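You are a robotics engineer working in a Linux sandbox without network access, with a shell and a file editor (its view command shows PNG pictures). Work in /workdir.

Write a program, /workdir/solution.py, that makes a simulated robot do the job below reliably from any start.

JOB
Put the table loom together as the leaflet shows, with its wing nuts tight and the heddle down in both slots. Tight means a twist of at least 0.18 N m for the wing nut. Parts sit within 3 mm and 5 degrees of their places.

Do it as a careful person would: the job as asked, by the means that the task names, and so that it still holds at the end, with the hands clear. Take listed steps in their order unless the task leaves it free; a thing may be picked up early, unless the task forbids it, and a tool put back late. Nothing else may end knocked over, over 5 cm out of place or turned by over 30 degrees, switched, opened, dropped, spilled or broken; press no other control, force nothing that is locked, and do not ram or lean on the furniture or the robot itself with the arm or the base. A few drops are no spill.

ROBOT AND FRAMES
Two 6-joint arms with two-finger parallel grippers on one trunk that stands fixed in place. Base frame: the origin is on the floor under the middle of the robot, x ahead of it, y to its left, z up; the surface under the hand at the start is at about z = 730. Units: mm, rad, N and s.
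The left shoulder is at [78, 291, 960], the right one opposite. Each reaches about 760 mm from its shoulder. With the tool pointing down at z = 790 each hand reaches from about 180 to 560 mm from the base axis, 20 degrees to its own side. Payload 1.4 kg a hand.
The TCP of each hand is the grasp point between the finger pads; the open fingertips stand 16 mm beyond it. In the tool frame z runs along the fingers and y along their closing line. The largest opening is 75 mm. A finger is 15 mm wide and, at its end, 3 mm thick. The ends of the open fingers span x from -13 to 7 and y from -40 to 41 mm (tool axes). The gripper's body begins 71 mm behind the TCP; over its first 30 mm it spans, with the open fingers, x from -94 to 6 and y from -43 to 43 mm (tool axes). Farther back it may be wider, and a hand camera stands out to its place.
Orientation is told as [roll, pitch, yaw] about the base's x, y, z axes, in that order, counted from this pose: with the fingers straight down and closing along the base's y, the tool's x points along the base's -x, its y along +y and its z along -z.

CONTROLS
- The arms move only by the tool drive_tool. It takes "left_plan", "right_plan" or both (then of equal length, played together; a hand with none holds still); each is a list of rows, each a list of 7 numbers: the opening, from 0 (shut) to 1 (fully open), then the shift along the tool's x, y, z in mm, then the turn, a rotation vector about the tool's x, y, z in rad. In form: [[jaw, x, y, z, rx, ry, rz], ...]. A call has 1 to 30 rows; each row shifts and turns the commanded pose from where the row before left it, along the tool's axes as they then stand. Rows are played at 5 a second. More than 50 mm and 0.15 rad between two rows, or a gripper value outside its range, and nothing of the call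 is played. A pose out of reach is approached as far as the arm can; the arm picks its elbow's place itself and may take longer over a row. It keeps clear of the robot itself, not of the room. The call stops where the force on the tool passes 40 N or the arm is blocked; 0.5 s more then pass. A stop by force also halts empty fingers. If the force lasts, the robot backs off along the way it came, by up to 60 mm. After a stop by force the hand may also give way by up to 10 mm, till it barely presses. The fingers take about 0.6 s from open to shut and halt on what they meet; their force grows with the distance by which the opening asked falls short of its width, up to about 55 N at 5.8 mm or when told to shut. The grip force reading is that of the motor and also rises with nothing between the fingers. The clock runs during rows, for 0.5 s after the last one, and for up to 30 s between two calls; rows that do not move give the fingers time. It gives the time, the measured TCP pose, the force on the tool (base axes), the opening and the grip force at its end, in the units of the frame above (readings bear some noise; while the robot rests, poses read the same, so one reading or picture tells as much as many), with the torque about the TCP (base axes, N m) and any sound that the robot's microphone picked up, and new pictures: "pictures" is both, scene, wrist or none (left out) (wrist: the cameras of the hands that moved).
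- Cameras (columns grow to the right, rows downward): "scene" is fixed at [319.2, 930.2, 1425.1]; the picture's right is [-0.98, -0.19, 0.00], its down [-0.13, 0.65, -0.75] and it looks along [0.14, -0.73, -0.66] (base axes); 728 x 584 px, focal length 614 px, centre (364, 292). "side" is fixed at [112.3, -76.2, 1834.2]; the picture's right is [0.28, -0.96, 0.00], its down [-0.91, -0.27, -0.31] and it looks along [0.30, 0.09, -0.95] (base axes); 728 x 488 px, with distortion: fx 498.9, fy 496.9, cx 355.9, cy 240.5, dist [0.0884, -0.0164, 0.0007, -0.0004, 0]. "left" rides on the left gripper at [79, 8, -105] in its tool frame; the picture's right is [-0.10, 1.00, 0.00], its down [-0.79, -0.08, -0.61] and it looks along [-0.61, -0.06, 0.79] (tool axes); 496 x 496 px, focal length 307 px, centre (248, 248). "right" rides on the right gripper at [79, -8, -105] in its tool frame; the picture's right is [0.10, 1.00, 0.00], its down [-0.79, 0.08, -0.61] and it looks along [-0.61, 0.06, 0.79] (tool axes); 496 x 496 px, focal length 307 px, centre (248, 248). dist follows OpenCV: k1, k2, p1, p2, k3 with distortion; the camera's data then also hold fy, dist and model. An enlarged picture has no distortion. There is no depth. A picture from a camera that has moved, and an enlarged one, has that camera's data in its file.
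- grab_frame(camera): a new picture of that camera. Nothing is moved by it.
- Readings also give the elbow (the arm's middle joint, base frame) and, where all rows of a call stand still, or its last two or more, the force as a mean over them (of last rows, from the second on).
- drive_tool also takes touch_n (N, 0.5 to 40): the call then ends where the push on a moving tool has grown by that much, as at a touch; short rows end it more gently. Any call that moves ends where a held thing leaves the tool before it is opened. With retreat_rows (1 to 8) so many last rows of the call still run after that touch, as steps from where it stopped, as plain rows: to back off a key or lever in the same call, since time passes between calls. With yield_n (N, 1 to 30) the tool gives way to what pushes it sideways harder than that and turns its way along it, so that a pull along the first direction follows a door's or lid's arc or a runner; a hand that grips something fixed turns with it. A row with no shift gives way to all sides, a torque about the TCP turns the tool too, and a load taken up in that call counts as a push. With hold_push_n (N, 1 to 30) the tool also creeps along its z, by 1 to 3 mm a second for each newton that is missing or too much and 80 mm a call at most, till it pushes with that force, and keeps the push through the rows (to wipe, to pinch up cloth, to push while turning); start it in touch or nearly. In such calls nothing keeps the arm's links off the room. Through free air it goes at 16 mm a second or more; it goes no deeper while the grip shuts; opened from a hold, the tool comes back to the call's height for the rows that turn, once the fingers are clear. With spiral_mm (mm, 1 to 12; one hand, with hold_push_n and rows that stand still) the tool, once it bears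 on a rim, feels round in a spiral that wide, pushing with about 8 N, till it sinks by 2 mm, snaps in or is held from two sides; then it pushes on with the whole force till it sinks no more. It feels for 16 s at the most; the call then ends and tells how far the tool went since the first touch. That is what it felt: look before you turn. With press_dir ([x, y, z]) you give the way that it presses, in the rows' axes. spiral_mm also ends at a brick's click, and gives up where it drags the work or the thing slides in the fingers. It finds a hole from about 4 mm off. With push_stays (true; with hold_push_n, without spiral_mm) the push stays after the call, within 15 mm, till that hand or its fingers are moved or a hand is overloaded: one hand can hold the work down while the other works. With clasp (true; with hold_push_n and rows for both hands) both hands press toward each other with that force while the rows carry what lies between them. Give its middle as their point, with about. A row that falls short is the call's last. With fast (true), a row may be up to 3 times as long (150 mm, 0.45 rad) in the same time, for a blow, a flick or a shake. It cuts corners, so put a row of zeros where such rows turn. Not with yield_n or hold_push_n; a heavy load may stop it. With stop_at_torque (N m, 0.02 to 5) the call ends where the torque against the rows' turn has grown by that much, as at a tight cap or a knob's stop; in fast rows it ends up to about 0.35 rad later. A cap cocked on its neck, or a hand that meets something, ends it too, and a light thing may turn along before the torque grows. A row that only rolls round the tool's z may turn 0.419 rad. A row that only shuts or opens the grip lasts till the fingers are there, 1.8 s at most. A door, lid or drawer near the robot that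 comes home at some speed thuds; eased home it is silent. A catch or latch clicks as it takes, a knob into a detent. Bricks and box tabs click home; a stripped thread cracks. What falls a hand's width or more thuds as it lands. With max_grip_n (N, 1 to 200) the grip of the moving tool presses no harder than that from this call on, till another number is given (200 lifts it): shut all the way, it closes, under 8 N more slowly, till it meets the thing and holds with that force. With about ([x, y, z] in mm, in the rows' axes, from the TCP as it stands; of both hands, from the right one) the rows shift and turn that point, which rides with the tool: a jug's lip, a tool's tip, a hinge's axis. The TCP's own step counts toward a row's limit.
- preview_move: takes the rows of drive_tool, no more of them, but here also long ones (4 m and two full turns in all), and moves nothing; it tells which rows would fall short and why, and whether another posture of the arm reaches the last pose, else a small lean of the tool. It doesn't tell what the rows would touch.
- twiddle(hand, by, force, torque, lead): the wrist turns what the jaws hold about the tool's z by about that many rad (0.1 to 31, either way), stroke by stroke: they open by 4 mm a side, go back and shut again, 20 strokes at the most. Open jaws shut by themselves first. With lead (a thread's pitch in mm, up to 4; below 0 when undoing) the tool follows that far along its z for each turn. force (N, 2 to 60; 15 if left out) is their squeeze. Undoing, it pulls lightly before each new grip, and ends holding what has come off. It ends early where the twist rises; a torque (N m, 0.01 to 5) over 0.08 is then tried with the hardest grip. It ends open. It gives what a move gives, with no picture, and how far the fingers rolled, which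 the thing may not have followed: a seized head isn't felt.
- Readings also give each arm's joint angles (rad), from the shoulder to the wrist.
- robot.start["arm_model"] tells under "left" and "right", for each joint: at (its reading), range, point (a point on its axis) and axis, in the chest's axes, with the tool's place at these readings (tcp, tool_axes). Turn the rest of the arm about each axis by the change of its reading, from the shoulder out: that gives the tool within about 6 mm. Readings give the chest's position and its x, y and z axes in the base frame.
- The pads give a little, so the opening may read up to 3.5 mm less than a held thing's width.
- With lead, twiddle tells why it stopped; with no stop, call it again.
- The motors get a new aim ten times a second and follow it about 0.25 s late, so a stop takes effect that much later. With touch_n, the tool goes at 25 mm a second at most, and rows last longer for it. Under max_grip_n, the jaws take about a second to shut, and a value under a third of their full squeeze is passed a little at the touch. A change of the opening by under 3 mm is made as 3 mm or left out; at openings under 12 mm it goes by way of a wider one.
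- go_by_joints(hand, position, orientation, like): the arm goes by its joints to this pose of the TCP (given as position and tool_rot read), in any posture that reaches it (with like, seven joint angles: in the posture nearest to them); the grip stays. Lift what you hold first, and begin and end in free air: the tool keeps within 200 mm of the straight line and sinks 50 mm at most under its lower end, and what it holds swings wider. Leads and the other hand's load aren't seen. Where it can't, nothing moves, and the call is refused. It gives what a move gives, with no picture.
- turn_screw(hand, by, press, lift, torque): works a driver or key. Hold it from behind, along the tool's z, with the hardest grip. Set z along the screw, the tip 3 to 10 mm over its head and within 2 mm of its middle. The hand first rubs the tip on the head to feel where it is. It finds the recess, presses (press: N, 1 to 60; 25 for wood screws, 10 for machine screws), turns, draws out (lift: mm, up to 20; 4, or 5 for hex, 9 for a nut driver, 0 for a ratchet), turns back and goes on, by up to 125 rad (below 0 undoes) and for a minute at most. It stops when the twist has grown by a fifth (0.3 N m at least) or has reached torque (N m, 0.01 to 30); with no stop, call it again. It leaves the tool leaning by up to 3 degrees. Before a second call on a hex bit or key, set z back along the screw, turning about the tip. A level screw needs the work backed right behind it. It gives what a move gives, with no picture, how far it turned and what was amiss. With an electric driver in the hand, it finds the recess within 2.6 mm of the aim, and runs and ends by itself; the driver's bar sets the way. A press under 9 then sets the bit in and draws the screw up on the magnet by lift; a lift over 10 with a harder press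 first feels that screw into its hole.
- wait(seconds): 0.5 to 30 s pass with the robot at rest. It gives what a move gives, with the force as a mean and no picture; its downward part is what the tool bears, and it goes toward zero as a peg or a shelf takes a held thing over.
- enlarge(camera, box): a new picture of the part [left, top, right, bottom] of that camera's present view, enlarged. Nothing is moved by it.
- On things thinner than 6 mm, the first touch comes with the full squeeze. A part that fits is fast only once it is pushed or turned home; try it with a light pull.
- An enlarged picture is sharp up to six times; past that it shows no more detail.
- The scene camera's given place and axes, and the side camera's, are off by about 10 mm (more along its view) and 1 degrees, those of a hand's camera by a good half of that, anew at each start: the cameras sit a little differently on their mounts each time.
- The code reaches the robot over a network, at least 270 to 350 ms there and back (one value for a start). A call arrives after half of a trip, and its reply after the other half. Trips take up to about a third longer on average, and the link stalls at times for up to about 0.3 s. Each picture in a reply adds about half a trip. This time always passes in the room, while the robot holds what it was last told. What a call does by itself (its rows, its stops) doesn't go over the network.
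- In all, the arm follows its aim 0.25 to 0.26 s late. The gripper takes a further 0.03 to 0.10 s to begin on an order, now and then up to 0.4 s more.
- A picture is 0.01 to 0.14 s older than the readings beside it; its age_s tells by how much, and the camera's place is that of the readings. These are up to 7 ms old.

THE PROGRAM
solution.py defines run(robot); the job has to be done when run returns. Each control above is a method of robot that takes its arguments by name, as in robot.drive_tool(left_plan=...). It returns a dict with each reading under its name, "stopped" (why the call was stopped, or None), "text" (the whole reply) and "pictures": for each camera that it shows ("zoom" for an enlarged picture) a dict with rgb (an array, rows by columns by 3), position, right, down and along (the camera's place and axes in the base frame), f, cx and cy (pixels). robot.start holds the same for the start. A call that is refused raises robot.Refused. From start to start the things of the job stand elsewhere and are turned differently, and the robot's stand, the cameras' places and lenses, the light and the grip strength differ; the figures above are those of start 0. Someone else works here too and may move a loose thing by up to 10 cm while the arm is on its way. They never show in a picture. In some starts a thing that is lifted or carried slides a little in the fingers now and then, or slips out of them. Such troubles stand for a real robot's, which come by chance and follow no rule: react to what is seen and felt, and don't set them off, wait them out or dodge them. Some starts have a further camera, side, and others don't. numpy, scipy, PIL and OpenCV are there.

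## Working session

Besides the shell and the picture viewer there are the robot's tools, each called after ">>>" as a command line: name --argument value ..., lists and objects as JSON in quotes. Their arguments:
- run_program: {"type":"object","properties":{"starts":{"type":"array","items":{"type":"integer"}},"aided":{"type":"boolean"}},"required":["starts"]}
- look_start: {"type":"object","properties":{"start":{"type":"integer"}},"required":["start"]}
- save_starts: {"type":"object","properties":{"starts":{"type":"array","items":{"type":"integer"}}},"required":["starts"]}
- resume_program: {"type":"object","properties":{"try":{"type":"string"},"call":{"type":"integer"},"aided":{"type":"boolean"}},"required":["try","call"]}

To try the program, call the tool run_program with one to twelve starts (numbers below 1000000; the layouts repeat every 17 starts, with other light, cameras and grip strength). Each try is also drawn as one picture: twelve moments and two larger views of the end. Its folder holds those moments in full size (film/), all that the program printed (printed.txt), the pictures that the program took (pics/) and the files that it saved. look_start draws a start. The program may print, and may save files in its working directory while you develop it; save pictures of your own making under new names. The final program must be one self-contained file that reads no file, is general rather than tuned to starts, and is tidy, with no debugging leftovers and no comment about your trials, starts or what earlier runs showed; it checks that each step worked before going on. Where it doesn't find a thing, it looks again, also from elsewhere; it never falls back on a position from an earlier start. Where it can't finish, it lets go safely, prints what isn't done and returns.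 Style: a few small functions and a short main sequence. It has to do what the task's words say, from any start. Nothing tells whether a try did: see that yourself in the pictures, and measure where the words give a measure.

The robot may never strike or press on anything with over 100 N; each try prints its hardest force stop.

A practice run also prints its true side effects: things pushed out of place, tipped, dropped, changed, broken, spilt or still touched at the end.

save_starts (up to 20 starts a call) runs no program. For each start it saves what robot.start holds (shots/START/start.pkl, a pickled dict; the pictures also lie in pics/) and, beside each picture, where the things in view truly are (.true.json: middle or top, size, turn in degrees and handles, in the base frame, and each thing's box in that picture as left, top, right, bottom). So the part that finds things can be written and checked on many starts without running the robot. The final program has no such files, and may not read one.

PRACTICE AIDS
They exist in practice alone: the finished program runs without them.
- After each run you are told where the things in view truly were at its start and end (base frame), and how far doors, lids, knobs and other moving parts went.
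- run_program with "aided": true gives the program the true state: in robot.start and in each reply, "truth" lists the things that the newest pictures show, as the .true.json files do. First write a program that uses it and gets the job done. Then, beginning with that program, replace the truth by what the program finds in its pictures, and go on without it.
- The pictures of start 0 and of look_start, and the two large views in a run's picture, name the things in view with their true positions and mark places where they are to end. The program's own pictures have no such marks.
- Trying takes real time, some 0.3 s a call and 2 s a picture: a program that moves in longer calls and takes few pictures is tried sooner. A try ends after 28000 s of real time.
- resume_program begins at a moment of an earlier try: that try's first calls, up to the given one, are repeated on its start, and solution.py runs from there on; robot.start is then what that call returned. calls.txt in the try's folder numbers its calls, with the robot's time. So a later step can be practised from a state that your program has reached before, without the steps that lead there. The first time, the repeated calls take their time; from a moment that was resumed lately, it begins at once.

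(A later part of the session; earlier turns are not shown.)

```bash
cd /workdir; cat src/j_work.py
```

```text
# ---------------------------------------------------------------- picking and placing

def inspect(bench, arm, part):
    """Measures a lying part from where the arm is."""
    others, view, shape = bench.things(part), look(arm), part.shape
    ray = view.pose[:3, 3] - part.pose[:3, 3]
    spread = (5, 5, 0.1 if ray[2] > 0.6 * norm(ray) else 3, 0.001, 0.001, 0.25)
    starts = part.pose, match(part.kind, [view], part.pose, others)[0]
    T, quality, _ = max((search([view], shape, X, spread, (9, 7, 0, 0, 0, 4 / shape.radius), None, others) for X in starts),
                        key=lambda r: r[2])
    record("inspect", bench, [view], kind=part.kind, pose=part.pose, result=T, quality=quality); sharp = 0  #dbg
    if shape.radius < 60:
        view = look(arm, T, shape.radius + 15)
        T, sharp, _ = fit([view], shape, T, spread, None, others, (8, 6, 4, 3, 2, 2, 1.5))
        quality = max(quality, sharp)
    note("inspect", part.kind, (T - part.pose)[:3, 3], 57.3 * wrap(yaw_of(T) - yaw_of(part.pose), PI), quality, sharp)  #dbg
    show(view, [(part.shape, T)], others)  #dbg
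    if quality < 0.3:
        bench.lose(part)
    part.pose = nearest(part.kind, flat(T, T[2, 3]), part.pose)


def stroke(arm, X, depth):
    """Rises, comes straight down on X and goes on by depth. Alike strokes meet alike friction."""
    here, top = arm.pose(arm.goal), reachable(arm, raised(X, 14))
    a, b = (reachable(arm, raised(T, max(top[2, 3], here[2, 3]) - T[2, 3])) for T in (here, top))
    path = arm.straight(here, a, 6) + arm.straight(a, b, 12) + arm.straight(b, top, 9) + [arm.joints(top)]
    arm.follow(path + arm.straight(top, X, 4) + arm.straight(X, raised(X, -depth), 3))


def count_move(part):
    part.moves += 1
    if part.moves > 6:
        raise Trouble(f"the {part.kind} gets no nearer to its place")


def reach_for(bench, plan):
    """Brings the open fingers down around the part, correcting by sight."""
    arm, part, grasp = plan.arm, plan.part, plan.grasp
    part.pose, arm.jaw = plan.source, 1.0
    bench.travel(arm, reachable(arm, raised(part.pose @ grasp.pose, grasp.depth + 45)))
    inspect(bench, arm, part)
    arm.jaw, level, aim = grasp.opening / 75, part.pose[2, 3], np.zeros(3)
    stroke(arm, reachable(arm, raised(part.pose @ grasp.pose, grasp.depth + 18)), 8)
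    for _ in range(4):
        aim = np.clip(aim + 0.8 * (arm.miss() - aim), (-9, -9, 0), 9)
        stroke(arm, frame(aim) @ raised(part.pose @ grasp.pose, grasp.depth), grasp.depth)
        short = (arm.pose() - part.pose @ grasp.pose)[2, 3] - 1.5  # the table may stop the fingertips early
        part.pose = raised(part.pose, np.clip(short, 0, max(0, level + 6 - part.pose[2, 3])) * (part.kind != "heddle"))
        inspect(bench, arm, part)
        miss = (part.pose @ grasp.pose - arm.pose())[:3, 3]
        note("at grasp", miss, arm.miss(), "F", arm.reply[arm.side + "_force"])  #dbg
        if norm(miss[:2]) < 1.8 + part.shape.radius / 50 and abs(miss[2]) < 3:
            return
    if norm(miss) > 6:
        raise Trouble(f"the hand does not get at the {part.kind}")


def pick(bench, plan):
    """Takes the part and lifts it."""
    arm, part, grasp = plan.arm, plan.part, plan.grasp
    note("PLAN", part.kind, arm.side, part.pose[:2, 3].round(), plan.target[:3, 3].round(), plan.grasp.cost, plan.cost, "call", arm.robot.n, "t", time.time() % 10000)  #dbg
    count_move(part)
    reach_for(bench, plan)
    miss = untwist(inv(arm.pose()) @ part.pose @ grasp.pose)
    plan.gripped = plan.held = twist(miss * (1, 0, 1, 0, 1, 0)) @ inv(grasp.pose)
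    arm.grip(0, 200 if grasp.settled is grasp else 10)
    note("gripped", arm.gap, grasp.width)  #dbg
    bench.carried = plan
    arm.move(reachable(arm, raised(part.pose @ grasp.pose, 35)), step=6)
    arm.grip(0)
    note("lifted", arm.gap)  #dbg
    settle(plan)


def settle(plan):
    """Tells by the finger gap whether the carried part is still there, and whether it has turned flat against the pads."""
    if plan.arm.gap < 3:
        raise Trouble(f"the {plan.part.kind} is not in the hand")
    if plan.arm.gap < plan.grasp.settled.width + 0.3 and plan.grasp is not plan.grasp.settled:
        plan.gripped = plan.held = plan.gripped @ plan.grasp.pose @ inv(plan.grasp.settled.pose)
        plan.grasp = plan.grasp.settled


def bar_end(view, T):
    """The heddle's pose, slid along its bar to the first sharp change of colour on the way out to the near end."""
    side, steps = np.sign(apply(inv(T), view.pose[:3, 3])[0]), np.arange(-12, 10, 0.25)
    strip = view.project(apply(T, box(side * (116 + steps), range(-2, 3), [68]))).reshape(-1, 5, 2)
    colour = cv2.remap(np.log(view.rgb + np.float32(20)), np.float32(strip), None, cv2.INTER_CUBIC,
                       borderMode=cv2.BORDER_REPLICATE).mean(1)
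    change = norm(colour[4:] - colour[:-4])
    sharp = np.flatnonzero(change > max(0.15, 4 * np.median(change[:20])))
    note("   end", side, change[::2].round(2)[sharp[0] // 2 - 2:][:12] if len(sharp) else None, steps[sharp[:1]] + .5)  #dbg
    return T @ shift(side * steps[sharp[0] + 2 + change[sharp[0]:][:5].argmax()]) if len(sharp) else T


def see_held(plan):
    """Measures the carried part in the hand, where it may have slid. Gives the views."""
    settle(plan)
    arm, kind, shape = plan.arm, plan.part.kind, plan.part.shape
    views = [look(arm)]
    tool = views[0].tool
    pivot = tool @ inv(PINCH)
    if shape.radius < 60:
        views.append(look(arm, tool @ plan.held, shape.radius + 25))
    else:
        pivot[:3, :3] = (tool @ plan.gripped)[:3, :3]
    if kind == "heddle":  # seen edge-on, it shows neither its height nor its pitch
        T, quality, _ = search(views, shape, tool @ plan.gripped, (0.1, 0.7, 0.1, 0.003, 0.001, 0.015), (0, 1, 0, 0, 0, 0), pivot)
        T = bar_end(views[0], T)
    else:
        spread, span = (3, 0.7, 2, 0.015, 0.04, 0.2 if kind == "nut" else 0.015), (5 if shape.radius < 60 else 12, 1, 4, 0, 0.06, 0)
        T, quality, _ = search(views, shape, tool @ plan.gripped, spread, span, pivot)
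    note("   held", quality, untwist(inv(tool) @ T @ plan.grasp.pose) * DEG, arm.gap)  #dbg
    plan.held = inv(tool) @ T
    return views


def measure(bench, plan):
    """Measures the carried part in the hand and the bed. Gives the bed's pose as the camera sees it now."""
    views = see_held(plan)
    shape, T = plan.part.shape, views[0].tool @ plan.held
    bed = bench.locate(views, [(shape, T, 2.0)])
    show(views[-1], [(shape, T), (bench.loom, bed)], [(shape, T, 0.0)])  #dbg
    record("measure", bench, views, kind=plan.part.kind, gripped=plan.gripped, held=plan.held, grasp=plan.grasp.pose, target=plan.target, result=bed)  #dbg
    return bed


def heights(part, T):
    """The heights of the part's two ends when it is at T."""
    return apply(T, np.outer(SIDES, (max(0, part.shape.skin[:, 0].max() - 17), 0, 0)))[:, 2]


def press_home(plan, place):
    """Slides a part down its bolts or pins; where it sticks, eases it and rocks it a little. Gives the height left."""
    arm, held = plan.arm, plan.held
    for attempt in range(4):
        here = inv(place) @ arm.pose() @ held
        rock = twist(np.r_[0, 0, 0, np.cos(2.4 * attempt), np.sin(2.4 * attempt) / 2, 0] * 0.012 * attempt)
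        over = place @ shift(*here[:2, 3] / 2, here[2, 3] + 4 * (attempt > 0), yaw_of(here) / 2) @ rock
        if attempt:
            arm.move(over @ inv(held), step=3)
        arm.move(raised(over, place[2, 3] - over[2, 3] - 6) @ inv(held), step=4, touch_n=14)
        left = heights(plan.part, inv(place) @ arm.pose() @ held).max()
        note("home", attempt, untwist(inv(place) @ arm.pose() @ held) * DEG, "F", arm.reply[arm.side + "_force"], bool(arm.reply["stopped"]))  #dbg
        if left < 3.5 + 1.5 * attempt:
            break
    return left


def approach(bench, plan, gate, height):
    """Carries the part to that height over a gate on the bed. Gives the gate's pose as the camera sees it."""
    aside = shift(35 * (plan.part.shape.radius < 60))
    bench.travel(plan.arm, reachable(plan.arm, raised(bench.bed.pose @ gate @ inv(plan.held) @ aside, height)))
    return measure(bench, plan) @ gate


def thread(bench, plan, seat):
    """Lowers the carried part in strokes until its holes take the bolts or pins, and slides it home. True if it went.

    Where it comes to rest on their tips instead, that height tells the camera's error of depth.
    """
    arm, part, rests, top = plan.arm, plan.part, [], -2.0
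    depth = SEATS[part.kind][1]
    gate = raised(seat, depth)
    aim = approach(bench, plan, gate, 60)
    for attempt in range(18):
        used = plan.held
        stroke(arm, aim @ inv(used), 13)
        bed = measure(bench, plan)
        tool = inv(bed @ gate) @ arm.pose()
        here, off = tool @ plan.held, untwist(tool @ used)
        height = heights(part, here).max()
        note("stroke", part.kind, attempt, untwist(here) * DEG, heights(part, here), "F", arm.reply[arm.side + "_force"], "err", true_error(bench, bed))  #dbg
        if height < top - min(5.0, 0.6 * depth):
            if norm(here[:2, 3]) < 5 and (part.kind == "nut" or press_home(plan, bed @ seat) < 0.4 * depth):
                return True
        elif height < 5:
            rests.append(height)
            top = sorted(rests)[len(rests) // 2]
        ray = here[:3, 3] - (tool @ arm.mount())[:3, 3]
        bias = ray[:2] / min(ray[2], -0.7 * norm(ray)) * top * (part.shape.radius < 60 and bool(rests))
        x, y, turn = 0.7 * max(0, attempt - 1) ** 0.5 * np.cos(attempt * np.array([2.4, 2.4, 1.0]) - (0, PI / 2, 0))
        aim = aim @ shift(*((x, y) + bias - off[:2]), 0, turn / 250 - off[5])
    return False


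def hang(bench, plan, seat):
    """Lowers the heddle between the blocks and into their slots, lining it up at each stage. True if it went."""
    arm, gate, ears, stages = plan.arm, raised(seat, SEATS["heddle"][1]), shift(z=50), [70, 30, 0]
    aim = approach(bench, plan, gate, 85) @ ears
    for attempt in range(20):
        stroke(arm, raised(aim @ inv(plan.held @ ears), stages[0]), 13)
        bed = measure(bench, plan)
        here = inv(bed @ gate @ ears) @ arm.pose() @ plan.held @ ears
        x, y, height = *here[:2, 3], heights(plan.part, here).max() - stages[0]
        note("stroke heddle", stages[0], untwist(here) * DEG, heights(plan.part, here), "F", arm.reply[arm.side + "_force"], "err", true_error(bench, bed))  #dbg
        if height > 9:
            break
        if stages[0]:
            aim = aim @ shift(-0.8 * x, -0.8 * y, 0, -0.8 * yaw_of(here))
            if norm((x, y)) < 1.8 + attempt / 10:
                stages.pop(0)
        elif height > -5:  # an ear rests on a block
            aim = aim @ shift(0, -0.6 * y, 0, -0.6 * yaw_of(here))
        elif abs(x) > 1.2 + attempt / 20:
            aim = aim @ shift(-0.7 * x)
        else:
            return True
    return False


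def let_go(bench, arm, opening):
    arm.move(raised(arm.pose(), -1), step=3)
    arm.grip(opening)
    bench.carried = None
    arm.move(reachable(arm, raised(arm.pose(), 45)), step=8)


def glances(bench, arm, part):
    """Views of a part: one from where the arm is, then two from elsewhere."""
    arm.grip(75)
    yield look(arm)
    for roll in (1.2, -1.2):
        yield from bench.views(arm, [view_pose(arm, part.pose[:3, 3] + (0, 0, 20), 190 + part.shape.radius / 2, roll)])


def misfit(bench, view, part):
    """The pose of a part relative to its seat as the view shows it, or None if it is not seen there."""
    place, others = bench.locate([view]) @ part.seat, bench.things(part)
    if part.kind == "heddle":
        T, quality, _ = search([view], part.shape, place, (4, 2, 0.1, 0.02, 0.001, 0.02), (8, 3, 0, 0, 0, 0.02), None, others)
        T = bar_end(view, T)
    else:
        fits = [(*fit([view], part.shape, raised(place, z), (2, 2, 2, 0.02, 0.02, 0.03), None, others, (6, 4, 3, 2, 1.5))[:2], z)
                for z in np.arange(0, SEATS[part.kind][1] + 5, 8)]
        T, quality, _ = max(fits, key=lambda r: r[1] - 0.1 * (r[2] > 0))
    note("misfit", part.kind, quality, untwist(inv(place) @ T) * DEG, view.arm.robot.near(place, part.kind))  #dbg
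    show(view, [(part.shape, T)], others); record("misfit", bench, [view], kind=part.kind, seat=part.seat, result=T, quality=quality)  #dbg
    return inv(place) @ T if quality > 0.35 else None


def sits(part, off):
    if part.kind == "heddle":
        return abs(off[0, 3]) < 2.1 and abs(off[1, 3]) + 100 * abs(yaw_of(off)) < 3
    return heights(part, off).max() < 4 + SEATS[part.kind][1] / 10 and norm(off[:2, 3]) < 4


def fit_in(bench, plan):
    """Carries out a plan whose target is a seat, and looks whether the part sits there. If not, it counts as loose."""
    arm, part, seat = plan.arm, plan.part, inv(bench.bed.pose) @ plan.target
    pick(bench, plan)
    if not (hang if part.kind == "heddle" else thread)(bench, plan, seat):
        arm.move(raised(arm.pose(), 30), step=5)
        raise Trouble(f"the {part.kind} does not go on")
    bench.fix(part, seat)
    let_go(bench, arm, plan.grasp.opening)
    if part.kind != "nut":
        askew = None
        for view in glances(bench, arm, part):
            off = misfit(bench, view, part)
            if off is not None and sits(part, off):
                return
            askew = off if askew is None else askew
        if askew is None:
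            bench.lose(part)
        bench.fix(part, None)
        part.pose = flat(part.pose @ askew, (part.pose @ askew)[2, 3])


def put_down(bench, target):
    """Sets the carried part on the table."""
    plan = bench.carried
    arm, part = plan.arm, plan.part
    bench.travel(arm, reachable(arm, raised(target @ inv(plan.held), 25)))
    see_held(plan)
    target = target @ shift(yaw=yaw_of(inv(target) @ arm.pose() @ plan.held))
    stroke(arm, raised(target @ inv(plan.held), 3), 10)
    note("down", untwist(inv(target) @ arm.pose() @ plan.held) * DEG, "F", arm.reply[arm.side + "_force"])  #dbg
    part.pose = flat(arm.pose() @ plan.held, target[2, 3])
    let_go(bench, arm, plan.grasp.opening)
    inspect(bench, arm, part)
    part.pose = flat(part.pose, target[2, 3])
    note("TRUE", arm.robot.near(part.pose, part.kind))  #dbg


def relay(bench, part, seat, avoid=()):
    """Moves a part to a better place on the table."""
    plan = relay_plan(bench, part, seat, avoid)
    if plan is None:
        rake(bench, part)
    else:
        pick(bench, plan)
        put_down(bench, plan.target)
```

```bash
cd /workdir; cat src/k_nuts.py src/l_far.py src/m_main.py; cat build.sh dev/save.py dev/mk.sh
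```

```text
# ---------------------------------------------------------------- tightening

FORK, WIDE, HALF_TURN = 19.0, 48.0, PI + 0.15
FORK_SLANTS = [(0, 0), (0.12, 0), (0.24, 0), (0, -0.1), (0.2, 0.1), (0, -0.2), (0.2, 0.2), (0.1, -0.28)]  # tilt and lean
TIGHT = 0.52  # as the wrist reads it; its friction makes up a part of that


class Fork:
    """A way to swing a hand half a turn about a nut, with a fingertip on each side of its hub."""

    def __init__(self, arm, nut, tilt, lean):
        out = nut - arm.chain.foot
        heading = np.arctan2(out[1], out[0])
        self.arm, self.nut, self.tilt = arm, nut, tilt
        self.lean = rot(lean * np.array([np.sin(heading), -np.cos(heading), 0] if lean > 0 else [0, -1, 0]))
        self.first, self.last = heading + HALF_TURN / 2, heading - HALF_TURN / 2
        self.slack = min(ease(arm, self.pose(h, 11), 0) for h in np.linspace(self.first, self.last, 9))

    def pose(self, heading, rise, turn=0.0):
        return shift(*self.nut + (0, 0, rise), turn) @ frame(R=self.lean) @ tool_pose((0, 0, 0), heading, self.tilt) @ PINCH

    def swing(self, end, gap, **options):
        """Sets the fingers to a gap and turns them to a heading; wide ones keep higher. True if not stopped."""
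        arm, middle = self.arm, (self.first + self.last) / 2
        start = middle + wrap(yaw_of(frame(R=self.lean.T) @ arm.pose(arm.goal) @ frame(R=DOWN)) - middle)
        arm.jaw, rise = gap / 75, 12 if gap == FORK else 21
        path = [arm.joints(self.pose(h, rise)) for h in np.linspace(start, end, int(abs(end - start) / 0.22) + 2)]
        return arm.follow(path, swing=0.27, fast=True, **options)

    def spin(self, wings):
        """Runs the nut down by up to half a turn. True if it resisted."""
        lag = wrap(wings - self.first, PI)
        if abs(lag) > 0.7:
            self.swing(self.first - (-0.2 - lag) % PI, WIDE)
        return not self.swing(self.last, FORK, stop_at_torque=0.2) or self.torque() > 0.3

    def wrench(self, wings):
        """Pinches the nut across its wing tips and turns it in small steps until it is tight. Gives the torque."""
        arm, start = self.arm, self.last + 0.35 + (wings + PI / 2 - self.last - 0.35) % PI
        self.swing(start, WIDE)
        arm.move(self.pose(start - 0.3, 9.5, 0.3), step=4)
        arm.grip(0)
        for turn in np.linspace(0.15, -0.45, 5):
            arm.move(self.pose(start - 0.3, 9.5, turn))
            note("  step", turn, self.torque(), arm.gap, arm.miss(), arm.reply[arm.side + "_force"])  #dbg
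            if self.torque() > TIGHT:
                break
        return self.torque() * (arm.gap > 25)

    def torque(self):
        return self.arm.reply[self.arm.side + "_wrist_torque"][2]


def best_fork(bench, nut):
    """The most upright fork with ample slack, or else the one with the most."""
    forks = []
    for (tilt, lean), arm in product(FORK_SLANTS, sorted(bench.arms, key=lambda arm: distance(arm, frame(nut)))):
        fork = Fork(arm, nut, tilt, lean)
        forks.append((fork.slack - bench.doubt(arm, fork.pose(fork.first, 0)) / 30, fork))
        if forks[-1][0] > 0.14:
            break
    return max(forks, key=lambda r: r[0])[1]


def see_nut(bench, view, nut):
    """Measures a nut on its bolt. Gives its pose as the view shows it, or None if it is not seen there."""
    bed = bench.locate([view])
    T, quality, _ = max((fit([view], nut.shape, X, (0.4, 0.4, 2, 0.001, 0.001, 0.3), reaches=(4, 3, 2, 1.5))
                         for X in bed @ nut.seat @ turns(16)[:8]), key=lambda r: r[1])
    show(view, [(nut.shape, T), (bench.loom, bed)], [(nut.shape, T, 0.0)]); record("nut", bench, [view], seat=nut.seat, result=T, quality=quality)  #dbg
    note("nut", quality, (inv(bed) @ T)[2, 3] - 68, 57.3 * yaw_of(T), view.arm.robot.near(T, "nut"))  #dbg
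    if quality > 0.33:
        nut.seat = shift(*nut.seat[:2, 3], np.clip((inv(bed) @ T)[2, 3], 68, 74), yaw_of(inv(bed) @ T))
        return bed @ nut.seat


def tighten(bench, nut):
    """Runs a nut down with the fingers as a fork around its wings, then wrenches it until the wrist feels it tight."""
    count_move(nut)
    fork = best_fork(bench, apply(bench.bed.pose, (*nut.seat[:2, 3], 68)))
    arm, snug, torque = fork.arm, False, 0.0
    note("TIGHTEN", arm.side, fork.tilt, np.arccos(fork.lean[2, 2]), fork.slack, "call", arm.robot.n)  #dbg
    arm.jaw = WIDE / 75
    bench.travel(arm, reachable(arm, raised(fork.pose(fork.first, 21), 35)))
    for step in range(40):
        seen = see_nut(bench, look(arm), nut)
        if seen is None or torque > TIGHT:
            break
        fork.nut, height = seen[:3, 3], nut.seat[2, 3] - 68
        if step == 0:
            stroke(arm, fork.pose(fork.first, 33), 12)
        elif snug:
            torque = fork.wrench(yaw_of(seen))
            snug = torque > 0.3
        else:
            snug = fork.spin(yaw_of(seen)) and height < 2.5 or height < 0.2
        note(" turn", snug, arm.miss(), "T", fork.torque(), arm.gap, "t", time.time() % 10000, "call", arm.robot.n)  #dbg
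        fork.swing(fork.first, WIDE)
        arm.trim()
    nut.tight = torque > TIGHT and nut.seat[2, 3] < 70.5
    if not nut.tight:
        bench.mishaps.append((arm, arm.pose()))
    arm.move(reachable(arm, raised(arm.pose(), 40)), step=10)
    if seen is None and all(see_nut(bench, view, nut) is None for view in glances(bench, arm, nut)):
        bench.lose(nut)


# ---------------------------------------------------------------- what lies too far

def rake(bench, part):
    """Draws a part that no grasp reaches nearer, with the shut fingertips pressed on its top."""
    arm = min(bench.arms, key=lambda a: distance(a, part.pose))
    out = (part.pose[:3, 3] - arm.chain.foot) * (1, 1, 0) / distance(arm, part.pose)
    top = {"nut": 10}.get(part.kind, part.shape.skin[:, 2].max())
    holds = (tool_pose(back * out + (0, 0, top), np.arctan2(out[1], out[0]), tilt) @ shift(z=-13, yaw=roll)
             for back, tilt, roll in product((3, -2, -7), np.arange(0.8, 1.3, 0.05), (1.95, -1.95)))
    hold = next((H for H in holds if ease(arm, frame(part.pose[:3, 3]) @ H, 5) > 0
                 and room(frame(part.pose[:3, 3]) @ H, 0, bench.things(part)) > 2.5), None)
    count_move(part)
    if hold is None:
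        raise Trouble(f"the {part.kind} is out of reach")
    note("RAKE", part.kind, arm.side, distance(arm, part.pose), hold[:3, 2], "call", arm.robot.n)  #dbg
    arm.jaw = 0.0
    bench.travel(arm, reachable(arm, raised(frame(part.pose[:3, 3]) @ hold, 45)))
    inspect(bench, arm, part)
    stroke(arm, reachable(arm, raised(frame(part.pose[:3, 3]) @ hold, 20)), 1)
    inspect(bench, arm, part)
    X = frame(part.pose[:3, 3]) @ hold
    stroke(arm, X, 8)
    arm.move(frame(-60 * out) @ raised(X, -8), step=3)
    part.pose = flat(frame((arm.pose() - X)[:3, 3]) @ part.pose)
    arm.move(raised(arm.pose(), 35), step=6)
    inspect(bench, arm, part)
    part.pose = flat(part.pose)


def within_reach(bench, bed, slack):
    """Whether, with the bed at that pose, the long parts can be put in and the nuts turned."""
    places = [(kind, bed @ seat) for kind in ("beam", "rail", "shuttle") for seat in SEATS[kind][0]]
    return (all(any(service(arm, *place) > slack for arm in bench.arms) for place in places)
            and all(best_fork(bench, apply(bed, (*at, 68))).slack > slack for at in BOLTS))


def tow(bench, at, way):
    """Hooks a finger behind a bolt and tows the bed that way."""
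    def hook(heading, tilt):
        return tool_pose(apply(bench.bed.pose, (*at, 42)), np.arctan2(way[1], way[0]) + heading, tilt) @ shift(5)

    def worth(arm, *how):
        return min(ease(arm, frame(t * way) @ hook(*how), 0) for t in (0, 1.5)) + min(0, room(hook(*how), 12, things) - 8)

    things = bench.things(bench.bed)
    arm, *how = max(product(bench.arms, (PI / 2, -PI / 2), (0, 0.2, -0.2)), key=lambda w: worth(*w))
    note("TOW", at, way, arm.side, how, worth(arm, *how), "call", arm.robot.n)  #dbg
    arm.jaw = 40 / 75
    bench.travel(arm, reachable(arm, raised(hook(*how), 70)))
    bench.locate([look(arm)])
    stroke(arm, raised(hook(*how), 20), 20)
    arm.grip(12)
    goal, aim = frame(way) @ hook(*how), np.zeros(3)
    for _ in range(4):
        arm.move(frame(aim) @ goal, step=5)
        note("towed", (goal - arm.pose())[:3, 3], "F", arm.reply[arm.side + "_force"])  #dbg
        aim = np.clip(aim + 0.8 * (goal - arm.pose())[:3, 3], -40, 40)
    let_go(bench, arm, 40)
    bench.set_bed(frame(way / 2) @ bench.bed.pose)
    arm.jaw = 1.0
    views = bench.circle_bed(arm, [(400, 0, 0)])
    bench.set_bed(fit(views, SHAPES["bed top"], bench.bed.pose, (20, 20, 1, 0.004, 0.004, 0.2), None, (), (30, 30, 24, 18, 12, 8), "pale")[0])
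    bench.locate(views)
    note("bed now", bench.bed.pose[:2, 3], 57.3 * yaw_of(bench.bed.pose)); show(views[0], [(bench.loom, bench.bed.pose)])  #dbg


def bring_bed(bench):
    """If need be, tows the bed until a hand can swing about each of its bolts."""
    def sweep(goal):
        return [(bench.bed.shape, between(start, goal, t) @ shift(yaw=yaw)) for t, yaw in ((0.5, 0.1), (0.5, -0.1), (1, 0))]

    def in_way(goal):
        return [p for p in bench.loose() if any(clearance(*s, p.shape, p.pose) < 12 for s in sweep(goal))]

    start = bench.bed.pose
    if bench.seated() or within_reach(bench, start, 0.07):
        return
    shifts = sorted(product(range(-120, 50, 10), range(-100, 101, 20)), key=norm)
    goals = list(islice((T for T in (shift(*s) @ start for s in shifts) if within_reach(bench, T, 0.13)), 8))
    if not goals:
        raise Trouble("the bed's bolts are out of reach")
    goal = min(goals, key=lambda T: norm((T - start)[:2, 3]) + sum(p.shape.radius for p in in_way(T)))
    note("bed goal", goal[:2, 3], [p.kind for p in in_way(goal)])  #dbg
    for part in in_way(goal):
        relay(bench, part, SEATS[part.kind][0][0], sweep(goal))
    for _ in range(8):
        ways = [apply(goal, (*at, 0)) - apply(bench.bed.pose, (*at, 0)) for at in BOLTS]
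        at, way = max(zip(BOLTS, ways), key=lambda w: norm(w[1]) + w[1] @ bench.bed.pose[:3, :2] @ w[0] / 135)
        tow(bench, at, way * min(1, 40 / norm(way)))
        if within_reach(bench, bench.bed.pose, 0.08):
            return
    raise Trouble("the bed does not come near enough")


def clear_around(bench):
    """Moves away the nuts and blocks that the finished frame would wall in."""
    walls = [(SHAPES[kind], bench.bed.pose @ seat) for kind in ("rail", "beam", "nut") for seat in SEATS[kind][0]]
    for part in bench.loose("nut", "block"):
        if not bench.seated() and norm((part.pose - bench.bed.pose)[:2, 3]) < 250:
            if not any(take.has_room(bench, take.source, walls) for take in takes(bench, part, part.pose)):
                relay(bench, part, SEATS[part.kind][0][0], [(bench.bed.shape, shift(-40) @ bench.bed.pose)])


# ---------------------------------------------------------------- the job

def open_seats(bench, kind):
    return [s for s in SEATS[kind][0] if all(norm((s - p.seat)[:2, 3]) > 5 for p in bench.seated(kind))]


def install(bench, kind):
    """Brings one more part of a kind to its seat, or else nearer to it."""
    parts, seats = bench.loose(kind), open_seats(bench, kind)
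    if not parts:
        raise Trouble(f"a {kind} is not found")
    plans = [[direct_plan(bench, part, part.pose, seat) for seat in seats] for part in parts]
    costs = np.array([[plan.cost if plan else 5 + norm((part.pose - bench.bed.pose @ seat)[:2, 3]) / 500
                       for seat, plan in zip(seats, row)] for part, row in zip(parts, plans)])
    i, j = min(zip(*linear_sum_assignment(costs)), key=lambda ij: costs[ij])
    if plans[i][j]:
        fit_in(bench, plans[i][j])
    else:
        relay(bench, parts[i], seats[j])


def assemble(bench):
    """Takes the leaflet's steps that are still open, in their order."""
    bring_bed(bench)
    clear_around(bench)
    for kind in SEATS:
        while True:
            slack_nuts = [nut for nut in bench.seated("nut") if not nut.tight]
            if slack_nuts:
                tighten(bench, slack_nuts[0])
            elif open_seats(bench, kind):
                install(bench, kind)
            else:
                break
            save(bench, f"bench{bench.arms[0].robot.n}.pkl")  #dbg


def release(bench):
    """Frees the hand after a mishap: what it still holds goes back to where it lay, or onto bare table."""
    arm, plan = bench.busy, bench.carried
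    if arm is None:
        return
    bench.mishaps.append((arm, arm.pose()))
    if plan and plan.part.seat is None and arm.gap > 3:
        on_loom = plan.source[2, 3] > TABLE + 15 and plan.part.kind != "heddle"
        spots = free_spots(bench, plan.part) if on_loom else []
        with suppress(Trouble):
            put_down(bench, next(drop_spots(bench, plan, spots, arm), plan.source))
    with suppress(Trouble):
        if bench.carried:
            let_go(bench, arm, arm.gap + 15)


def report(bench):
    missing = [f"{len(open_seats(bench, kind))} x {kind}" for kind in SEATS if open_seats(bench, kind)]
    missing += ["tightening a nut" for nut in bench.seated("nut") if not nut.tight]
    print("Not done: " + ", ".join(missing) if missing else "The loom is put together.")


def run(robot):
    robot = Logged(robot)  #dbg
    bench = Bench(robot)
    for attempt in range(12):
        try:
            bench.explore(attempt)
            save(bench, f"bench{bench.arms[0].robot.n}.pkl")  #dbg
            assemble(bench)
            break
        except Trouble as trouble:
            note("TROUBLE", trouble, "call", robot.n, robot.all())  #dbg
            print(f"Looking again: {trouble}.")
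            release(bench)
    for arm in bench.arms:
        with suppress(Trouble):
            bench.park(arm)
    report(bench)
    robot.grab_frame(camera="scene"); note("END", robot.all())  #dbg
#!/bin/bash
# build.sh main_file : sources + a main
cd /workdir; cat src/[a-y]_*.py "$@" > solution.py
def save(bench,name='bench.pkl'):
    def flatten(o): return {k:v for k,v in o.__dict__.items() if k not in('shape','chain','robot','reply','optics')}
    d=dict(arms=[dict(flatten(a),optics=dict(f=a.optics['f'])) for a in bench.arms],chains=[a.chain.__dict__ for a in bench.arms],parts=[flatten(p) for p in bench.parts],bed=flatten(bench.bed),busy=None if bench.busy is None else bench.arms.index(bench.busy),bare=None if bench.bare is None else np.packbits(bench.bare>0))
    pickle.dump(d,open(name,'wb'))
def restore(robot,path):
    d=pickle.load(open(path,'rb')); b=Bench.__new__(Bench); b.arms=[]
    for fa,fc in zip(d['arms'],d['chains']):
        a=Arm.__new__(Arm); a.__dict__.update(fa); a.chain=Chain.__new__(Chain); a.chain.__dict__.update(fc); a.robot=robot; a.jaw_sent=a.jaw; b.arms.append(a)
    def part(f):
        p=Part(f['kind'],f['pose']); p.__dict__.update(f); return p
    b.parts=[part(f) for f in d['parts']]; b.bed=part(d['bed']); b.busy=None if d['busy'] is None else b.arms[d['busy']]
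    b.loom=b.bed.shape; b.carried=None; b.mishaps=[]
    b.bare=np.float32(np.unpackbits(d['bare'])[:GRID[...,0].size].reshape(GRID.shape[:2])) if d.get('bare') is not None else None
    for p in b.seated()[:1]: b.fix(p,p.seat)
    return b
class Logged:
    def __init__(s,r,n=0): n or pickle.dump(r.start,open('start.pkl','wb')); s.r=r; s.start=r.start; s.Refused=r.Refused; s.n=n
    truth=()
    def short(s,t): return f"{t['name'].split()[-1]}{[round(v) for v in t['centre']]} {t['yaw']:.0f}/{t.get('tilt')}"
    def near(s,T,kind=''): return [s.short(t) for t in s.truth if norm(np.array(t['centre'][:2])-T[:2,3])<30 and t['name'].endswith(kind)]
    def all(s): return '; '.join(s.short(t) for t in s.truth)
    def __getattr__(s,name):
        f=getattr(s.r,name)
        def g(**k):
            out=f(**k); s.n+=1
            if out.get('truth') and name=='grab_frame': t=out['truth']; s.truth=t['things'] if isinstance(t,dict) else t
            if name not in('grab_frame','enlarge'):
                extra=[l for l in out['text'].split('\n') if not l.startswith(('left_','right_','clock','chest','stopped')) and 'joints allow' not in l and 'out of reach' not in l]
                if extra: note('TEXT',s.n,extra)
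                open('replies.txt','a').write(f"#{s.n} {name} {[(a,len(b) if a.endswith('plan') else b) for a,b in k.items()]}\n{out['text']}\n")
            return out
        return g
MID={'bed':39.5,'shuttle':8.5,'riser':7,'rail':16,'beam':11.5,'nut':9,'block':21,'heddle':34}
def true_error(bench,bed):
    """estimate minus truth of the held part's centre, in the true bed's axes; and true tilt"""
    plan=bench.carried; held=plan.held; arm=plan.arm; k=plan.part.kind; T=arm.pose()@held; c=apply(T,(0,0,MID[k]))
    tb=[t for t in arm.robot.truth if t['name']=='loom bed']; tp=[t for t in arm.robot.truth if t['name'].endswith(k) and norm(np.array(t['centre'])-c)<30]
    if not tb or not tp: return None
    B=shift(*tb[0]['centre'][:2],730,yaw_of(bed)+wrap(np.radians(tb[0]['yaw'])-yaw_of(bed),PI))
    return np.r_[apply(inv(bed),c)-apply(inv(B),tp[0]['centre']),tp[0]['tilt']].round(1)
def record(tag,bench,views,**k):
    arm=views[0].arm
    with open('records.pkl','ab') as f:
        pickle.dump(dict(tag=tag,views=[(v.n,v.gap) for v in views],side=arm.side,bed=bench.bed.pose,parts=[(p.kind,p.pose,p.seat) for p in bench.parts],
            truth=arm.robot.truth,force=arm.reply[arm.side+'_force'],call=arm.robot.n,shown=SHOWN[0],**k),f)
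#!/bin/bash
# mk.sh RUN CALL : build a solution that resumes from a saved bench
cd /workdir
cat > tmp/resume_main.py <<EOF
def run(robot):
    robot = Logged(robot, $2)
    bench = restore(robot, '/workdir/runs/$1/bench$2.pkl')
    for arm in bench.arms: arm.read(robot.start); arm.anchor()
    for attempt in range(${3:-2}):
        try:
            if attempt: bench.explore(attempt)
            assemble(bench)
            break
        except Trouble as trouble:
            note("TROUBLE", trouble, "call", robot.n, robot.all())
            release(bench)
    for arm in bench.arms:
        with suppress(Trouble):
            bench.park(arm)
    report(bench)
    robot.grab_frame(camera="scene"); note("END", robot.all())
EOF
./build.sh dev/save.py tmp/resume_main.py
```

```bash
cd /workdir; for s in 1701 1702 1703 1704 1705 1706 1707 1708; do echo == $s; grep -E "TROUBLE|HALT" runs/039_start$s/notes.txt | cut -c1-170 | head -14; done
```

```text
== 1701
TROUBLE the riser is not where it should be call 77 bed[339, 69, 770] -16/0; riser[443, -228, 737] -60/0; riser[359, -117, 737] -27/0; riser[298, -141, 737] -138/0; riser
TROUBLE the riser gets no nearer to its place call 227 bed[339, 69, 770] -16/0; riser[443, -228, 737] -60/0; riser[390, -158, 737] -78/0; riser[298, -141, 737] -138/0; ri
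TROUBLE the riser gets no nearer to its place call 377 bed[339, 69, 770] -16/0; riser[443, -228, 737] -60/0; riser[390, -161, 737] -95/0; riser[298, -141, 737] -138/0; ri
HALT stopped in row 23 (right hand): the arm was blocked (arm near the robot's body); the commanded pose is now the measured one ["right hand out of reach, approached as 
TROUBLE the arm was stopped on its way call 396 bed[339, 69, 770] -16/0; riser[443, -228, 737] -60/0; riser[390, -161, 737] -95/0; riser[298, -141, 737] -138/0; riser[306
HALT None ["right hand out of reach, approached as far as the arm can: row 29 (row 29: the arm would meet the robot's body; short by 3.0 mm and 0.017 rad)"]
HALT None ["right hand out of reach, approached as far as the arm can: row 17 (row 17: the arm would meet the robot's body; short by 4.0 mm and 0.017 rad)"]
HALT None ["right hand out of reach, approached as far as the arm can: row 1 (row 1: the arm would meet the robot's body; short by 6.0 mm and 0.017 rad)"]
TROUBLE the arm was stopped on its way call 405 bed[339, 69, 770] -16/0; riser[443, -228, 737] -60/0; riser[390, -161, 737] -95/0; riser[298, -141, 737] -138/0; riser[306
HALT None ["right hand out of reach, approached as far as the arm can: row 22 (row 22: the arm would meet the robot's body; short by 3.0 mm and 0.017 rad)"]
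HALT None ["right hand out of reach, approached as far as the arm can: row 1 (row 1: the arm would meet the robot's body; short by 5.0 mm and 0.035 rad)"]
HALT None ["right hand out of reach, approached as far as the arm can: row 1 (row 1: the arm would meet the robot's body; short by 4.0 mm and 0.035 rad)"]
TROUBLE the arm was stopped on its way call 410 bed[339, 69, 770] -16/0; riser[443, -228, 737] -60/0; riser[390, -161, 737] -95/0; riser[298, -141, 737] -138/0; riser[306
HALT None ["right hand out of reach, approached as far as the arm can: row 1 (row 1: the arm would meet the robot's body; short by 6.0 mm and 0.035 rad)"]
== 1702
TROUBLE the shuttle is not where it should be call 89 bed[350, 179, 770] -7/0; riser[383, -45, 737] -23/0; riser[482, -211, 737] 137/0; riser[402, -237, 737] 150/0; riser
TROUBLE the shuttle is not where it should be call 148 bed[350, 179, 770] -7/0; riser[383, -45, 737] -23/0; riser[482, -211, 737] 137/0; riser[402, -237, 737] 150/0; rise
TROUBLE the riser gets no nearer to its place call 329 bed[350, 179, 770] -7/0; riser[383, -45, 737] -23/0; riser[482, -211, 737] 137/0; riser[402, -237, 737] 150/0; rise
TROUBLE the riser gets no nearer to its place call 482 bed[350, 179, 770] -7/0; riser[383, -45, 737] -23/0; riser[482, -211, 737] 137/0; riser[402, -237, 737] 150/0; rise
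TROUBLE the riser gets no nearer to its place call 632 bed[350, 179, 770] -7/0; riser[383, -45, 737] -23/0; riser[482, -211, 737] 137/0; riser[402, -237, 737] 150/0; rise
HALT None ["left hand out of reach, approached as far as the arm can: row 13 (row 13: the arm would meet the robot's body; short by 3.0 mm and 0.0 rad)"]
HALT None ["left hand out of reach, approached as far as the arm can: row 2 (row 2: the arm would meet the robot's body; short by 7.0 mm and 0.017 rad)"]
TROUBLE the riser gets no nearer to its place call 810 bed[350, 179, 770] -7/0; riser[383, -45, 737] -23/0; riser[399, 322, 737] -138/0; riser[402, -237, 737] 150/0; rise
TROUBLE the riser gets no nearer to its place call 981 bed[350, 179, 770] -7/0; riser[383, -45, 737] -23/0; riser[404, 323, 737] -52/0; riser[402, -237, 737] 150/0; riser
TROUBLE the riser gets no nearer to its place call 1148 bed[350, 179, 770] -7/0; riser[383, -45, 737] -23/0; riser[399, 323, 737] 14/0; riser[402, -237, 737] 150/0; riser
TROUBLE the riser gets no nearer to its place call 1318 bed[350, 179, 770] -7/0; riser[383, -45, 737] -23/0; riser[421, 323, 737] 170/0; riser[402, -237, 737] 150/0; rise
TROUBLE the riser gets no nearer to its place call 1484 bed[350, 179, 770] -7/0; riser[383, -45, 737] -23/0; riser[400, 323, 737] 63/0; riser[402, -237, 737] 150/0; riser
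TROUBLE the riser gets no nearer to its place call 1653 bed[350, 179, 770] -7/0; riser[383, -45, 737] -23/0; riser[399, 322, 737] -52/0; riser[402, -237, 737] 150/0; rise
TROUBLE the riser gets no nearer to its place call 1827 bed[350, 179, 770] -7/0; riser[383, -45, 737] -23/0; riser[403, 323, 737] 36/0; riser[402, -237, 737] 150/0; riser
== 1703
TROUBLE the riser gets no nearer to its place call 232 bed[388, 97, 770] -99/0; riser[414, -380, 737] -47/0; riser[517, -110, 737] 152/0; riser[303, -335, 737] -118/0; ri
TROUBLE the riser gets no nearer to its place call 397 bed[388, 97, 770] -99/0; riser[414, -380, 737] -47/0; riser[517, -110, 737] 152/0; riser[303, -335, 737] -118/0; ri
TROUBLE the riser gets no nearer to its place call 559 bed[388, 97, 770] -99/0; riser[414, -380, 737] -47/0; riser[517, -110, 737] 152/0; riser[303, -335, 737] -118/0; ri
TROUBLE the riser gets no nearer to its place call 721 bed[388, 97, 770] -99/0; riser[414, -380, 737] -47/0; riser[517, -110, 737] 152/0; riser[303, -335, 737] -118/0; ri
TROUBLE the riser gets no nearer to its place call 882 bed[388, 97, 770] -99/0; riser[414, -380, 737] -47/0; riser[517, -110, 737] 152/0; riser[303, -335, 737] -118/0; ri
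TROUBLE the riser gets no nearer to its place call 1041 bed[388, 97, 770] -99/0; riser[414, -380, 737] -47/0; riser[517, -110, 737] 152/0; riser[303, -335, 737] -118/0; r
TROUBLE the riser gets no nearer to its place call 1200 bed[388, 97, 770] -99/0; riser[414, -380, 737] -47/0; riser[517, -110, 737] 152/0; riser[303, -335, 737] -118/0; r
TROUBLE the riser gets no nearer to its place call 1362 bed[388, 97, 770] -99/0; riser[414, -380, 737] -47/0; riser[517, -110, 737] 152/0; riser[303, -335, 737] -118/0; r
TROUBLE the riser gets no nearer to its place call 1530 bed[388, 97, 770] -99/0; riser[414, -380, 737] -47/0; riser[517, -110, 737] 152/0; riser[303, -335, 737] -118/0; r
TROUBLE the riser gets no nearer to its place call 1701 bed[388, 97, 770] -99/0; riser[414, -380, 737] -47/0; riser[517, -110, 737] 152/0; riser[303, -335, 737] -118/0; r
TROUBLE the riser gets no nearer to its place call 1863 bed[388, 97, 770] -99/0; riser[414, -380, 737] -47/0; riser[517, -110, 737] 152/0; riser[303, -335, 737] -118/0; r
TROUBLE the riser gets no nearer to its place call 2024 bed[388, 97, 770] -99/0; riser[414, -380, 737] -47/0; riser[517, -110, 737] 152/0; riser[303, -335, 737] -118/0; r
== 1704
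TROUBLE the riser gets no nearer to its place call 277 bed[432, 161, 770] -89/0; riser[277, 40, 737] -83/0; riser[281, 598, 737] -93/0; riser[316, 557, 737] -18/0; riser[
TROUBLE the riser is not where it should be call 319 bed[432, 161, 770] -89/0; riser[285, -24, 737] -82/0; riser[281, 598, 737] -93/0; riser[316, 557, 737] -18/0; riser[2
TROUBLE the riser gets no nearer to its place call 508 bed[432, 161, 770] -89/0; riser[414, 341, 737] -133/0; riser[281, 598, 737] -93/0; riser[316, 557, 737] -18/0; rise
TROUBLE the riser gets no nearer to its place call 660 bed[432, 161, 770] -89/0; riser[414, 341, 737] -133/0; riser[281, 598, 737] -93/0; riser[316, 557, 737] -18/0; rise
TROUBLE the riser gets no nearer to its place call 812 bed[432, 161, 770] -89/0; riser[414, 341, 737] -133/0; riser[281, 598, 737] -93/0; riser[316, 557, 737] -18/0; rise
TROUBLE the riser gets no nearer to its place call 967 bed[432, 161, 770] -89/0; riser[414, 341, 737] -133/0; riser[281, 598, 737] -93/0; riser[316, 557, 737] -18/0; rise
TROUBLE the riser gets no nearer to its place call 1125 bed[432, 161, 770] -89/0; riser[414, 341, 737] -133/0; riser[281, 598, 737] -93/0; riser[316, 557, 737] -18/0; ris
TROUBLE the riser gets no nearer to its place call 1277 bed[432, 161, 770] -89/0; riser[414, 341, 737] -133/0; riser[281, 598, 737] -93/0; riser[316, 557, 737] -18/0; ris
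TROUBLE the riser gets no nearer to its place call 1441 bed[432, 161, 770] -89/0; riser[414, 341, 737] -133/0; riser[281, 598, 737] -93/0; riser[316, 557, 737] -18/0; ris
TROUBLE the riser gets no nearer to its place call 1590 bed[432, 161, 770] -89/0; riser[414, 341, 737] -133/0; riser[281, 598, 737] -93/0; riser[316, 557, 737] -18/0; ris
TROUBLE the riser gets no nearer to its place call 1740 bed[432, 161, 770] -89/0; riser[414, 341, 737] -133/0; riser[281, 598, 737] -93/0; riser[316, 557, 737] -18/0; ris
TROUBLE the riser gets no nearer to its place call 1898 bed[432, 161, 770] -89/0; riser[414, 341, 737] -133/0; riser[281, 598, 737] -93/0; riser[316, 557, 737] -18/0; ris
== 1705
TROUBLE the shuttle is not where it should be call 60 bed[467, 0, 770] -89/0; riser[353, -341, 737] 180/0; riser[306, -256, 737] 13/0; riser[319, 56, 737] -107/0; riser[3
TROUBLE the riser gets no nearer to its place call 249 bed[467, 0, 770] -89/0; riser[353, -341, 737] 180/0; riser[306, -256, 737] 13/0; riser[394, 179, 737] 54/0; riser[3
TROUBLE the riser gets no nearer to its place call 435 bed[467, 0, 770] -89/0; riser[353, -341, 737] 180/0; riser[306, -256, 737] 13/0; riser[420, 238, 737] -152/0; riser
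TROUBLE the riser gets no nearer to its place call 593 bed[467, 0, 770] -89/0; riser[353, -341, 737] 180/0; riser[306, -256, 737] 13/0; riser[396, 178, 737] -36/0; riser[
TROUBLE the riser gets no nearer to its place call 744 bed[467, 0, 770] -89/0; riser[353, -341, 737] 180/0; riser[306, -256, 737] 13/0; riser[395, 179, 737] 15/0; riser[3
TROUBLE the riser gets no nearer to its place call 898 bed[467, 0, 770] -89/0; riser[353, -341, 737] 180/0; riser[306, -256, 737] 13/0; riser[394, 178, 737] 63/0; riser[3
TROUBLE the riser gets no nearer to its place call 1065 bed[467, 0, 770] -89/0; riser[353, -341, 737] 180/0; riser[306, -256, 737] 13/0; riser[413, 238, 737] -141/0; rise
TROUBLE the riser gets no nearer to its place call 1232 bed[467, 0, 770] -89/0; riser[353, -341, 737] 180/0; riser[306, -256, 737] 13/0; riser[416, 238, 737] 84/0; riser[
TROUBLE the riser gets no nearer to its place call 1390 bed[467, 0, 770] -89/0; riser[353, -341, 737] 180/0; riser[306, -256, 737] 13/0; riser[396, 180, 737] -165/0; rise
TROUBLE the riser gets no nearer to its place call 1544 bed[467, 0, 770] -89/0; riser[353, -341, 737] 180/0; riser[306, -256, 737] 13/0; riser[395, 180, 737] -122/0; rise
TROUBLE the riser gets no nearer to its place call 1695 bed[467, 0, 770] -89/0; riser[353, -341, 737] 180/0; riser[306, -256, 737] 13/0; riser[395, 179, 737] -76/0; riser
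TROUBLE the riser gets no nearer to its place call 1848 bed[467, 0, 770] -89/0; riser[353, -341, 737] 180/0; riser[306, -256, 737] 13/0; riser[394, 179, 737] -26/0; riser
== 1706
TROUBLE the riser gets no nearer to its place call 202 bed[470, 28, 770] -87/0; riser[418, -377, 737] -87/0; riser[642, -385, 737] -25/0; riser[327, -237, 737] -37/0; ris
TROUBLE the riser gets no nearer to its place call 360 bed[470, 28, 770] -87/0; riser[421, -377, 737] -126/0; riser[642, -385, 737] -25/0; riser[327, -237, 737] -37/0; ri
TROUBLE the riser gets no nearer to its place call 515 bed[470, 28, 770] -87/0; riser[421, -377, 737] -169/0; riser[642, -385, 737] -25/0; riser[327, -237, 737] -37/0; ri
TROUBLE the riser gets no nearer to its place call 677 bed[470, 28, 770] -87/0; riser[419, -377, 737] 147/0; riser[642, -385, 737] -25/0; riser[327, -237, 737] -37/0; ris
TROUBLE the riser gets no nearer to its place call 832 bed[470, 28, 770] -87/0; riser[423, -375, 737] 98/0; riser[642, -385, 737] -25/0; riser[327, -237, 737] -37/0; rise
TROUBLE the riser gets no nearer to its place call 997 bed[470, 28, 770] -87/0; riser[419, -376, 737] 58/0; riser[642, -385, 737] -25/0; riser[327, -237, 737] -37/0; rise
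TROUBLE the riser gets no nearer to its place call 1152 bed[470, 28, 770] -87/0; riser[420, -377, 737] 9/0; riser[642, -385, 737] -25/0; riser[327, -237, 737] -37/0; rise
TROUBLE the riser gets no nearer to its place call 1313 bed[470, 28, 770] -87/0; riser[420, -376, 737] -32/0; riser[642, -385, 737] -25/0; riser[327, -237, 737] -37/0; ri
TROUBLE the riser gets no nearer to its place call 1469 bed[470, 28, 770] -87/0; riser[419, -377, 737] -67/0; riser[642, -385, 737] -25/0; riser[327, -237, 737] -37/0; ri
TROUBLE the riser gets no nearer to its place call 1628 bed[470, 28, 770] -87/0; riser[418, -377, 737] -107/0; riser[642, -385, 737] -25/0; riser[327, -237, 737] -37/0; r
TROUBLE the riser gets no nearer to its place call 1793 bed[470, 28, 770] -87/0; riser[419, -376, 737] -152/0; riser[642, -385, 737] -25/0; riser[327, -237, 737] -37/0; r
TROUBLE the riser gets no nearer to its place call 1948 bed[470, 28, 770] -87/0; riser[424, -377, 737] 162/0; riser[642, -385, 737] -25/0; riser[327, -237, 737] -37/0; ri
== 1707
TROUBLE the riser gets no nearer to its place call 186 bed[386, 69, 770] -92/0; riser[233, -81, 737] 20/0; riser[345, -237, 737] -68/0; riser[414, -219, 737] -108/0; rail
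TROUBLE the riser gets no nearer to its place call 357 bed[386, 69, 770] -92/0; riser[419, 379, 737] 98/0; riser[345, -237, 737] -68/0; riser[353, -516, 737] 141/0; rail[
TROUBLE the riser gets no nearer to its place call 512 bed[386, 69, 770] -92/0; riser[414, 377, 737] 38/0; riser[345, -237, 737] -68/0; riser[353, -516, 737] 141/0; rail[
TROUBLE the riser gets no nearer to its place call 669 bed[386, 69, 770] -92/0; riser[417, 378, 737] -8/0; riser[345, -237, 737] -68/0; riser[353, -516, 737] 141/0; rail[
TROUBLE the riser gets no nearer to its place call 825 bed[386, 69, 770] -92/0; riser[418, 377, 737] -66/0; riser[345, -237, 737] -68/0; riser[353, -516, 737] 141/0; rail
TROUBLE the riser gets no nearer to its place call 982 bed[386, 69, 770] -92/0; riser[416, 377, 737] -115/0; riser[345, -237, 737] -68/0; riser[353, -516, 737] 141/0; rai
TROUBLE the riser gets no nearer to its place call 1142 bed[386, 69, 770] -92/0; riser[419, 378, 737] -157/0; riser[345, -237, 737] -68/0; riser[353, -516, 737] 141/0; ra
TROUBLE the riser gets no nearer to its place call 1299 bed[386, 69, 770] -92/0; riser[415, 376, 737] 153/0; riser[345, -237, 737] -68/0; riser[353, -516, 737] 141/0; rai
TROUBLE the riser gets no nearer to its place call 1455 bed[386, 69, 770] -92/0; riser[414, 376, 737] 102/0; riser[345, -237, 737] -68/0; riser[353, -516, 737] 141/0; rai
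TROUBLE the riser gets no nearer to its place call 1611 bed[386, 69, 770] -92/0; riser[418, 379, 737] 52/0; riser[345, -237, 737] -68/0; riser[353, -516, 737] 141/0; rail
TROUBLE the riser gets no nearer to its place call 1768 bed[386, 69, 770] -92/0; riser[419, 377, 737] 1/0; riser[345, -237, 737] -68/0; riser[353, -516, 737] 141/0; rail[
TROUBLE the riser gets no nearer to its place call 1923 bed[386, 69, 770] -92/0; riser[415, 377, 737] -49/0; riser[345, -237, 737] -68/0; riser[353, -516, 737] 141/0; rai
== 1708
TROUBLE the riser gets no nearer to its place call 192 bed[346, 69, 770] -83/0; riser[338, -194, 737] -126/0; riser[432, -217, 737] 40/0; riser[246, -337, 737] -163/0; ri
TROUBLE the riser gets no nearer to its place call 356 bed[346, 69, 770] -83/0; riser[338, -194, 737] -126/0; riser[432, -218, 737] 123/0; riser[246, -337, 737] -163/0; r
TROUBLE the riser gets no nearer to its place call 511 bed[346, 69, 770] -83/0; riser[338, -194, 737] -126/0; riser[430, -219, 737] 62/0; riser[246, -337, 737] -163/0; ri
TROUBLE the riser gets no nearer to its place call 669 bed[346, 69, 770] -83/0; riser[338, -194, 737] -126/0; riser[430, -220, 737] 14/0; riser[246, -337, 737] -163/0; ri
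TROUBLE the riser gets no nearer to its place call 830 bed[346, 69, 770] -83/0; riser[338, -194, 737] -126/0; riser[429, -220, 737] 85/0; riser[246, -337, 737] -163/0; ri
TROUBLE the riser gets no nearer to its place call 986 bed[346, 69, 770] -83/0; riser[338, -194, 737] -126/0; riser[432, -219, 737] 32/0; riser[246, -337, 737] -163/0; ri
TROUBLE the riser gets no nearer to its place call 1148 bed[346, 69, 770] -83/0; riser[338, -194, 737] -126/0; riser[428, -222, 737] -13/0; riser[246, -337, 737] -163/0; 
TROUBLE the riser gets no nearer to its place call 1309 bed[346, 69, 770] -83/0; riser[338, -194, 737] -126/0; riser[429, -218, 737] 69/0; riser[246, -337, 737] -163/0; r
TROUBLE the riser gets no nearer to its place call 1470 bed[346, 69, 770] -83/0; riser[338, -194, 737] -126/0; riser[429, -220, 737] 140/0; riser[246, -337, 737] -163/0; 
TROUBLE the riser gets no nearer to its place call 1631 bed[346, 69, 770] -83/0; riser[338, -194, 737] -126/0; riser[428, -220, 737] -141/0; riser[246, -337, 737] -163/0;
TROUBLE the riser gets no nearer to its place call 1792 bed[346, 69, 770] -83/0; riser[338, -194, 737] -126/0; riser[429, -220, 737] -59/0; riser[246, -337, 737] -163/0; 
TROUBLE the riser gets no nearer to its place call 1953 bed[346, 69, 770] -83/0; riser[338, -194, 737] -126/0; riser[429, -219, 737] -116/0; riser[246, -337, 737] -163/0;
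```

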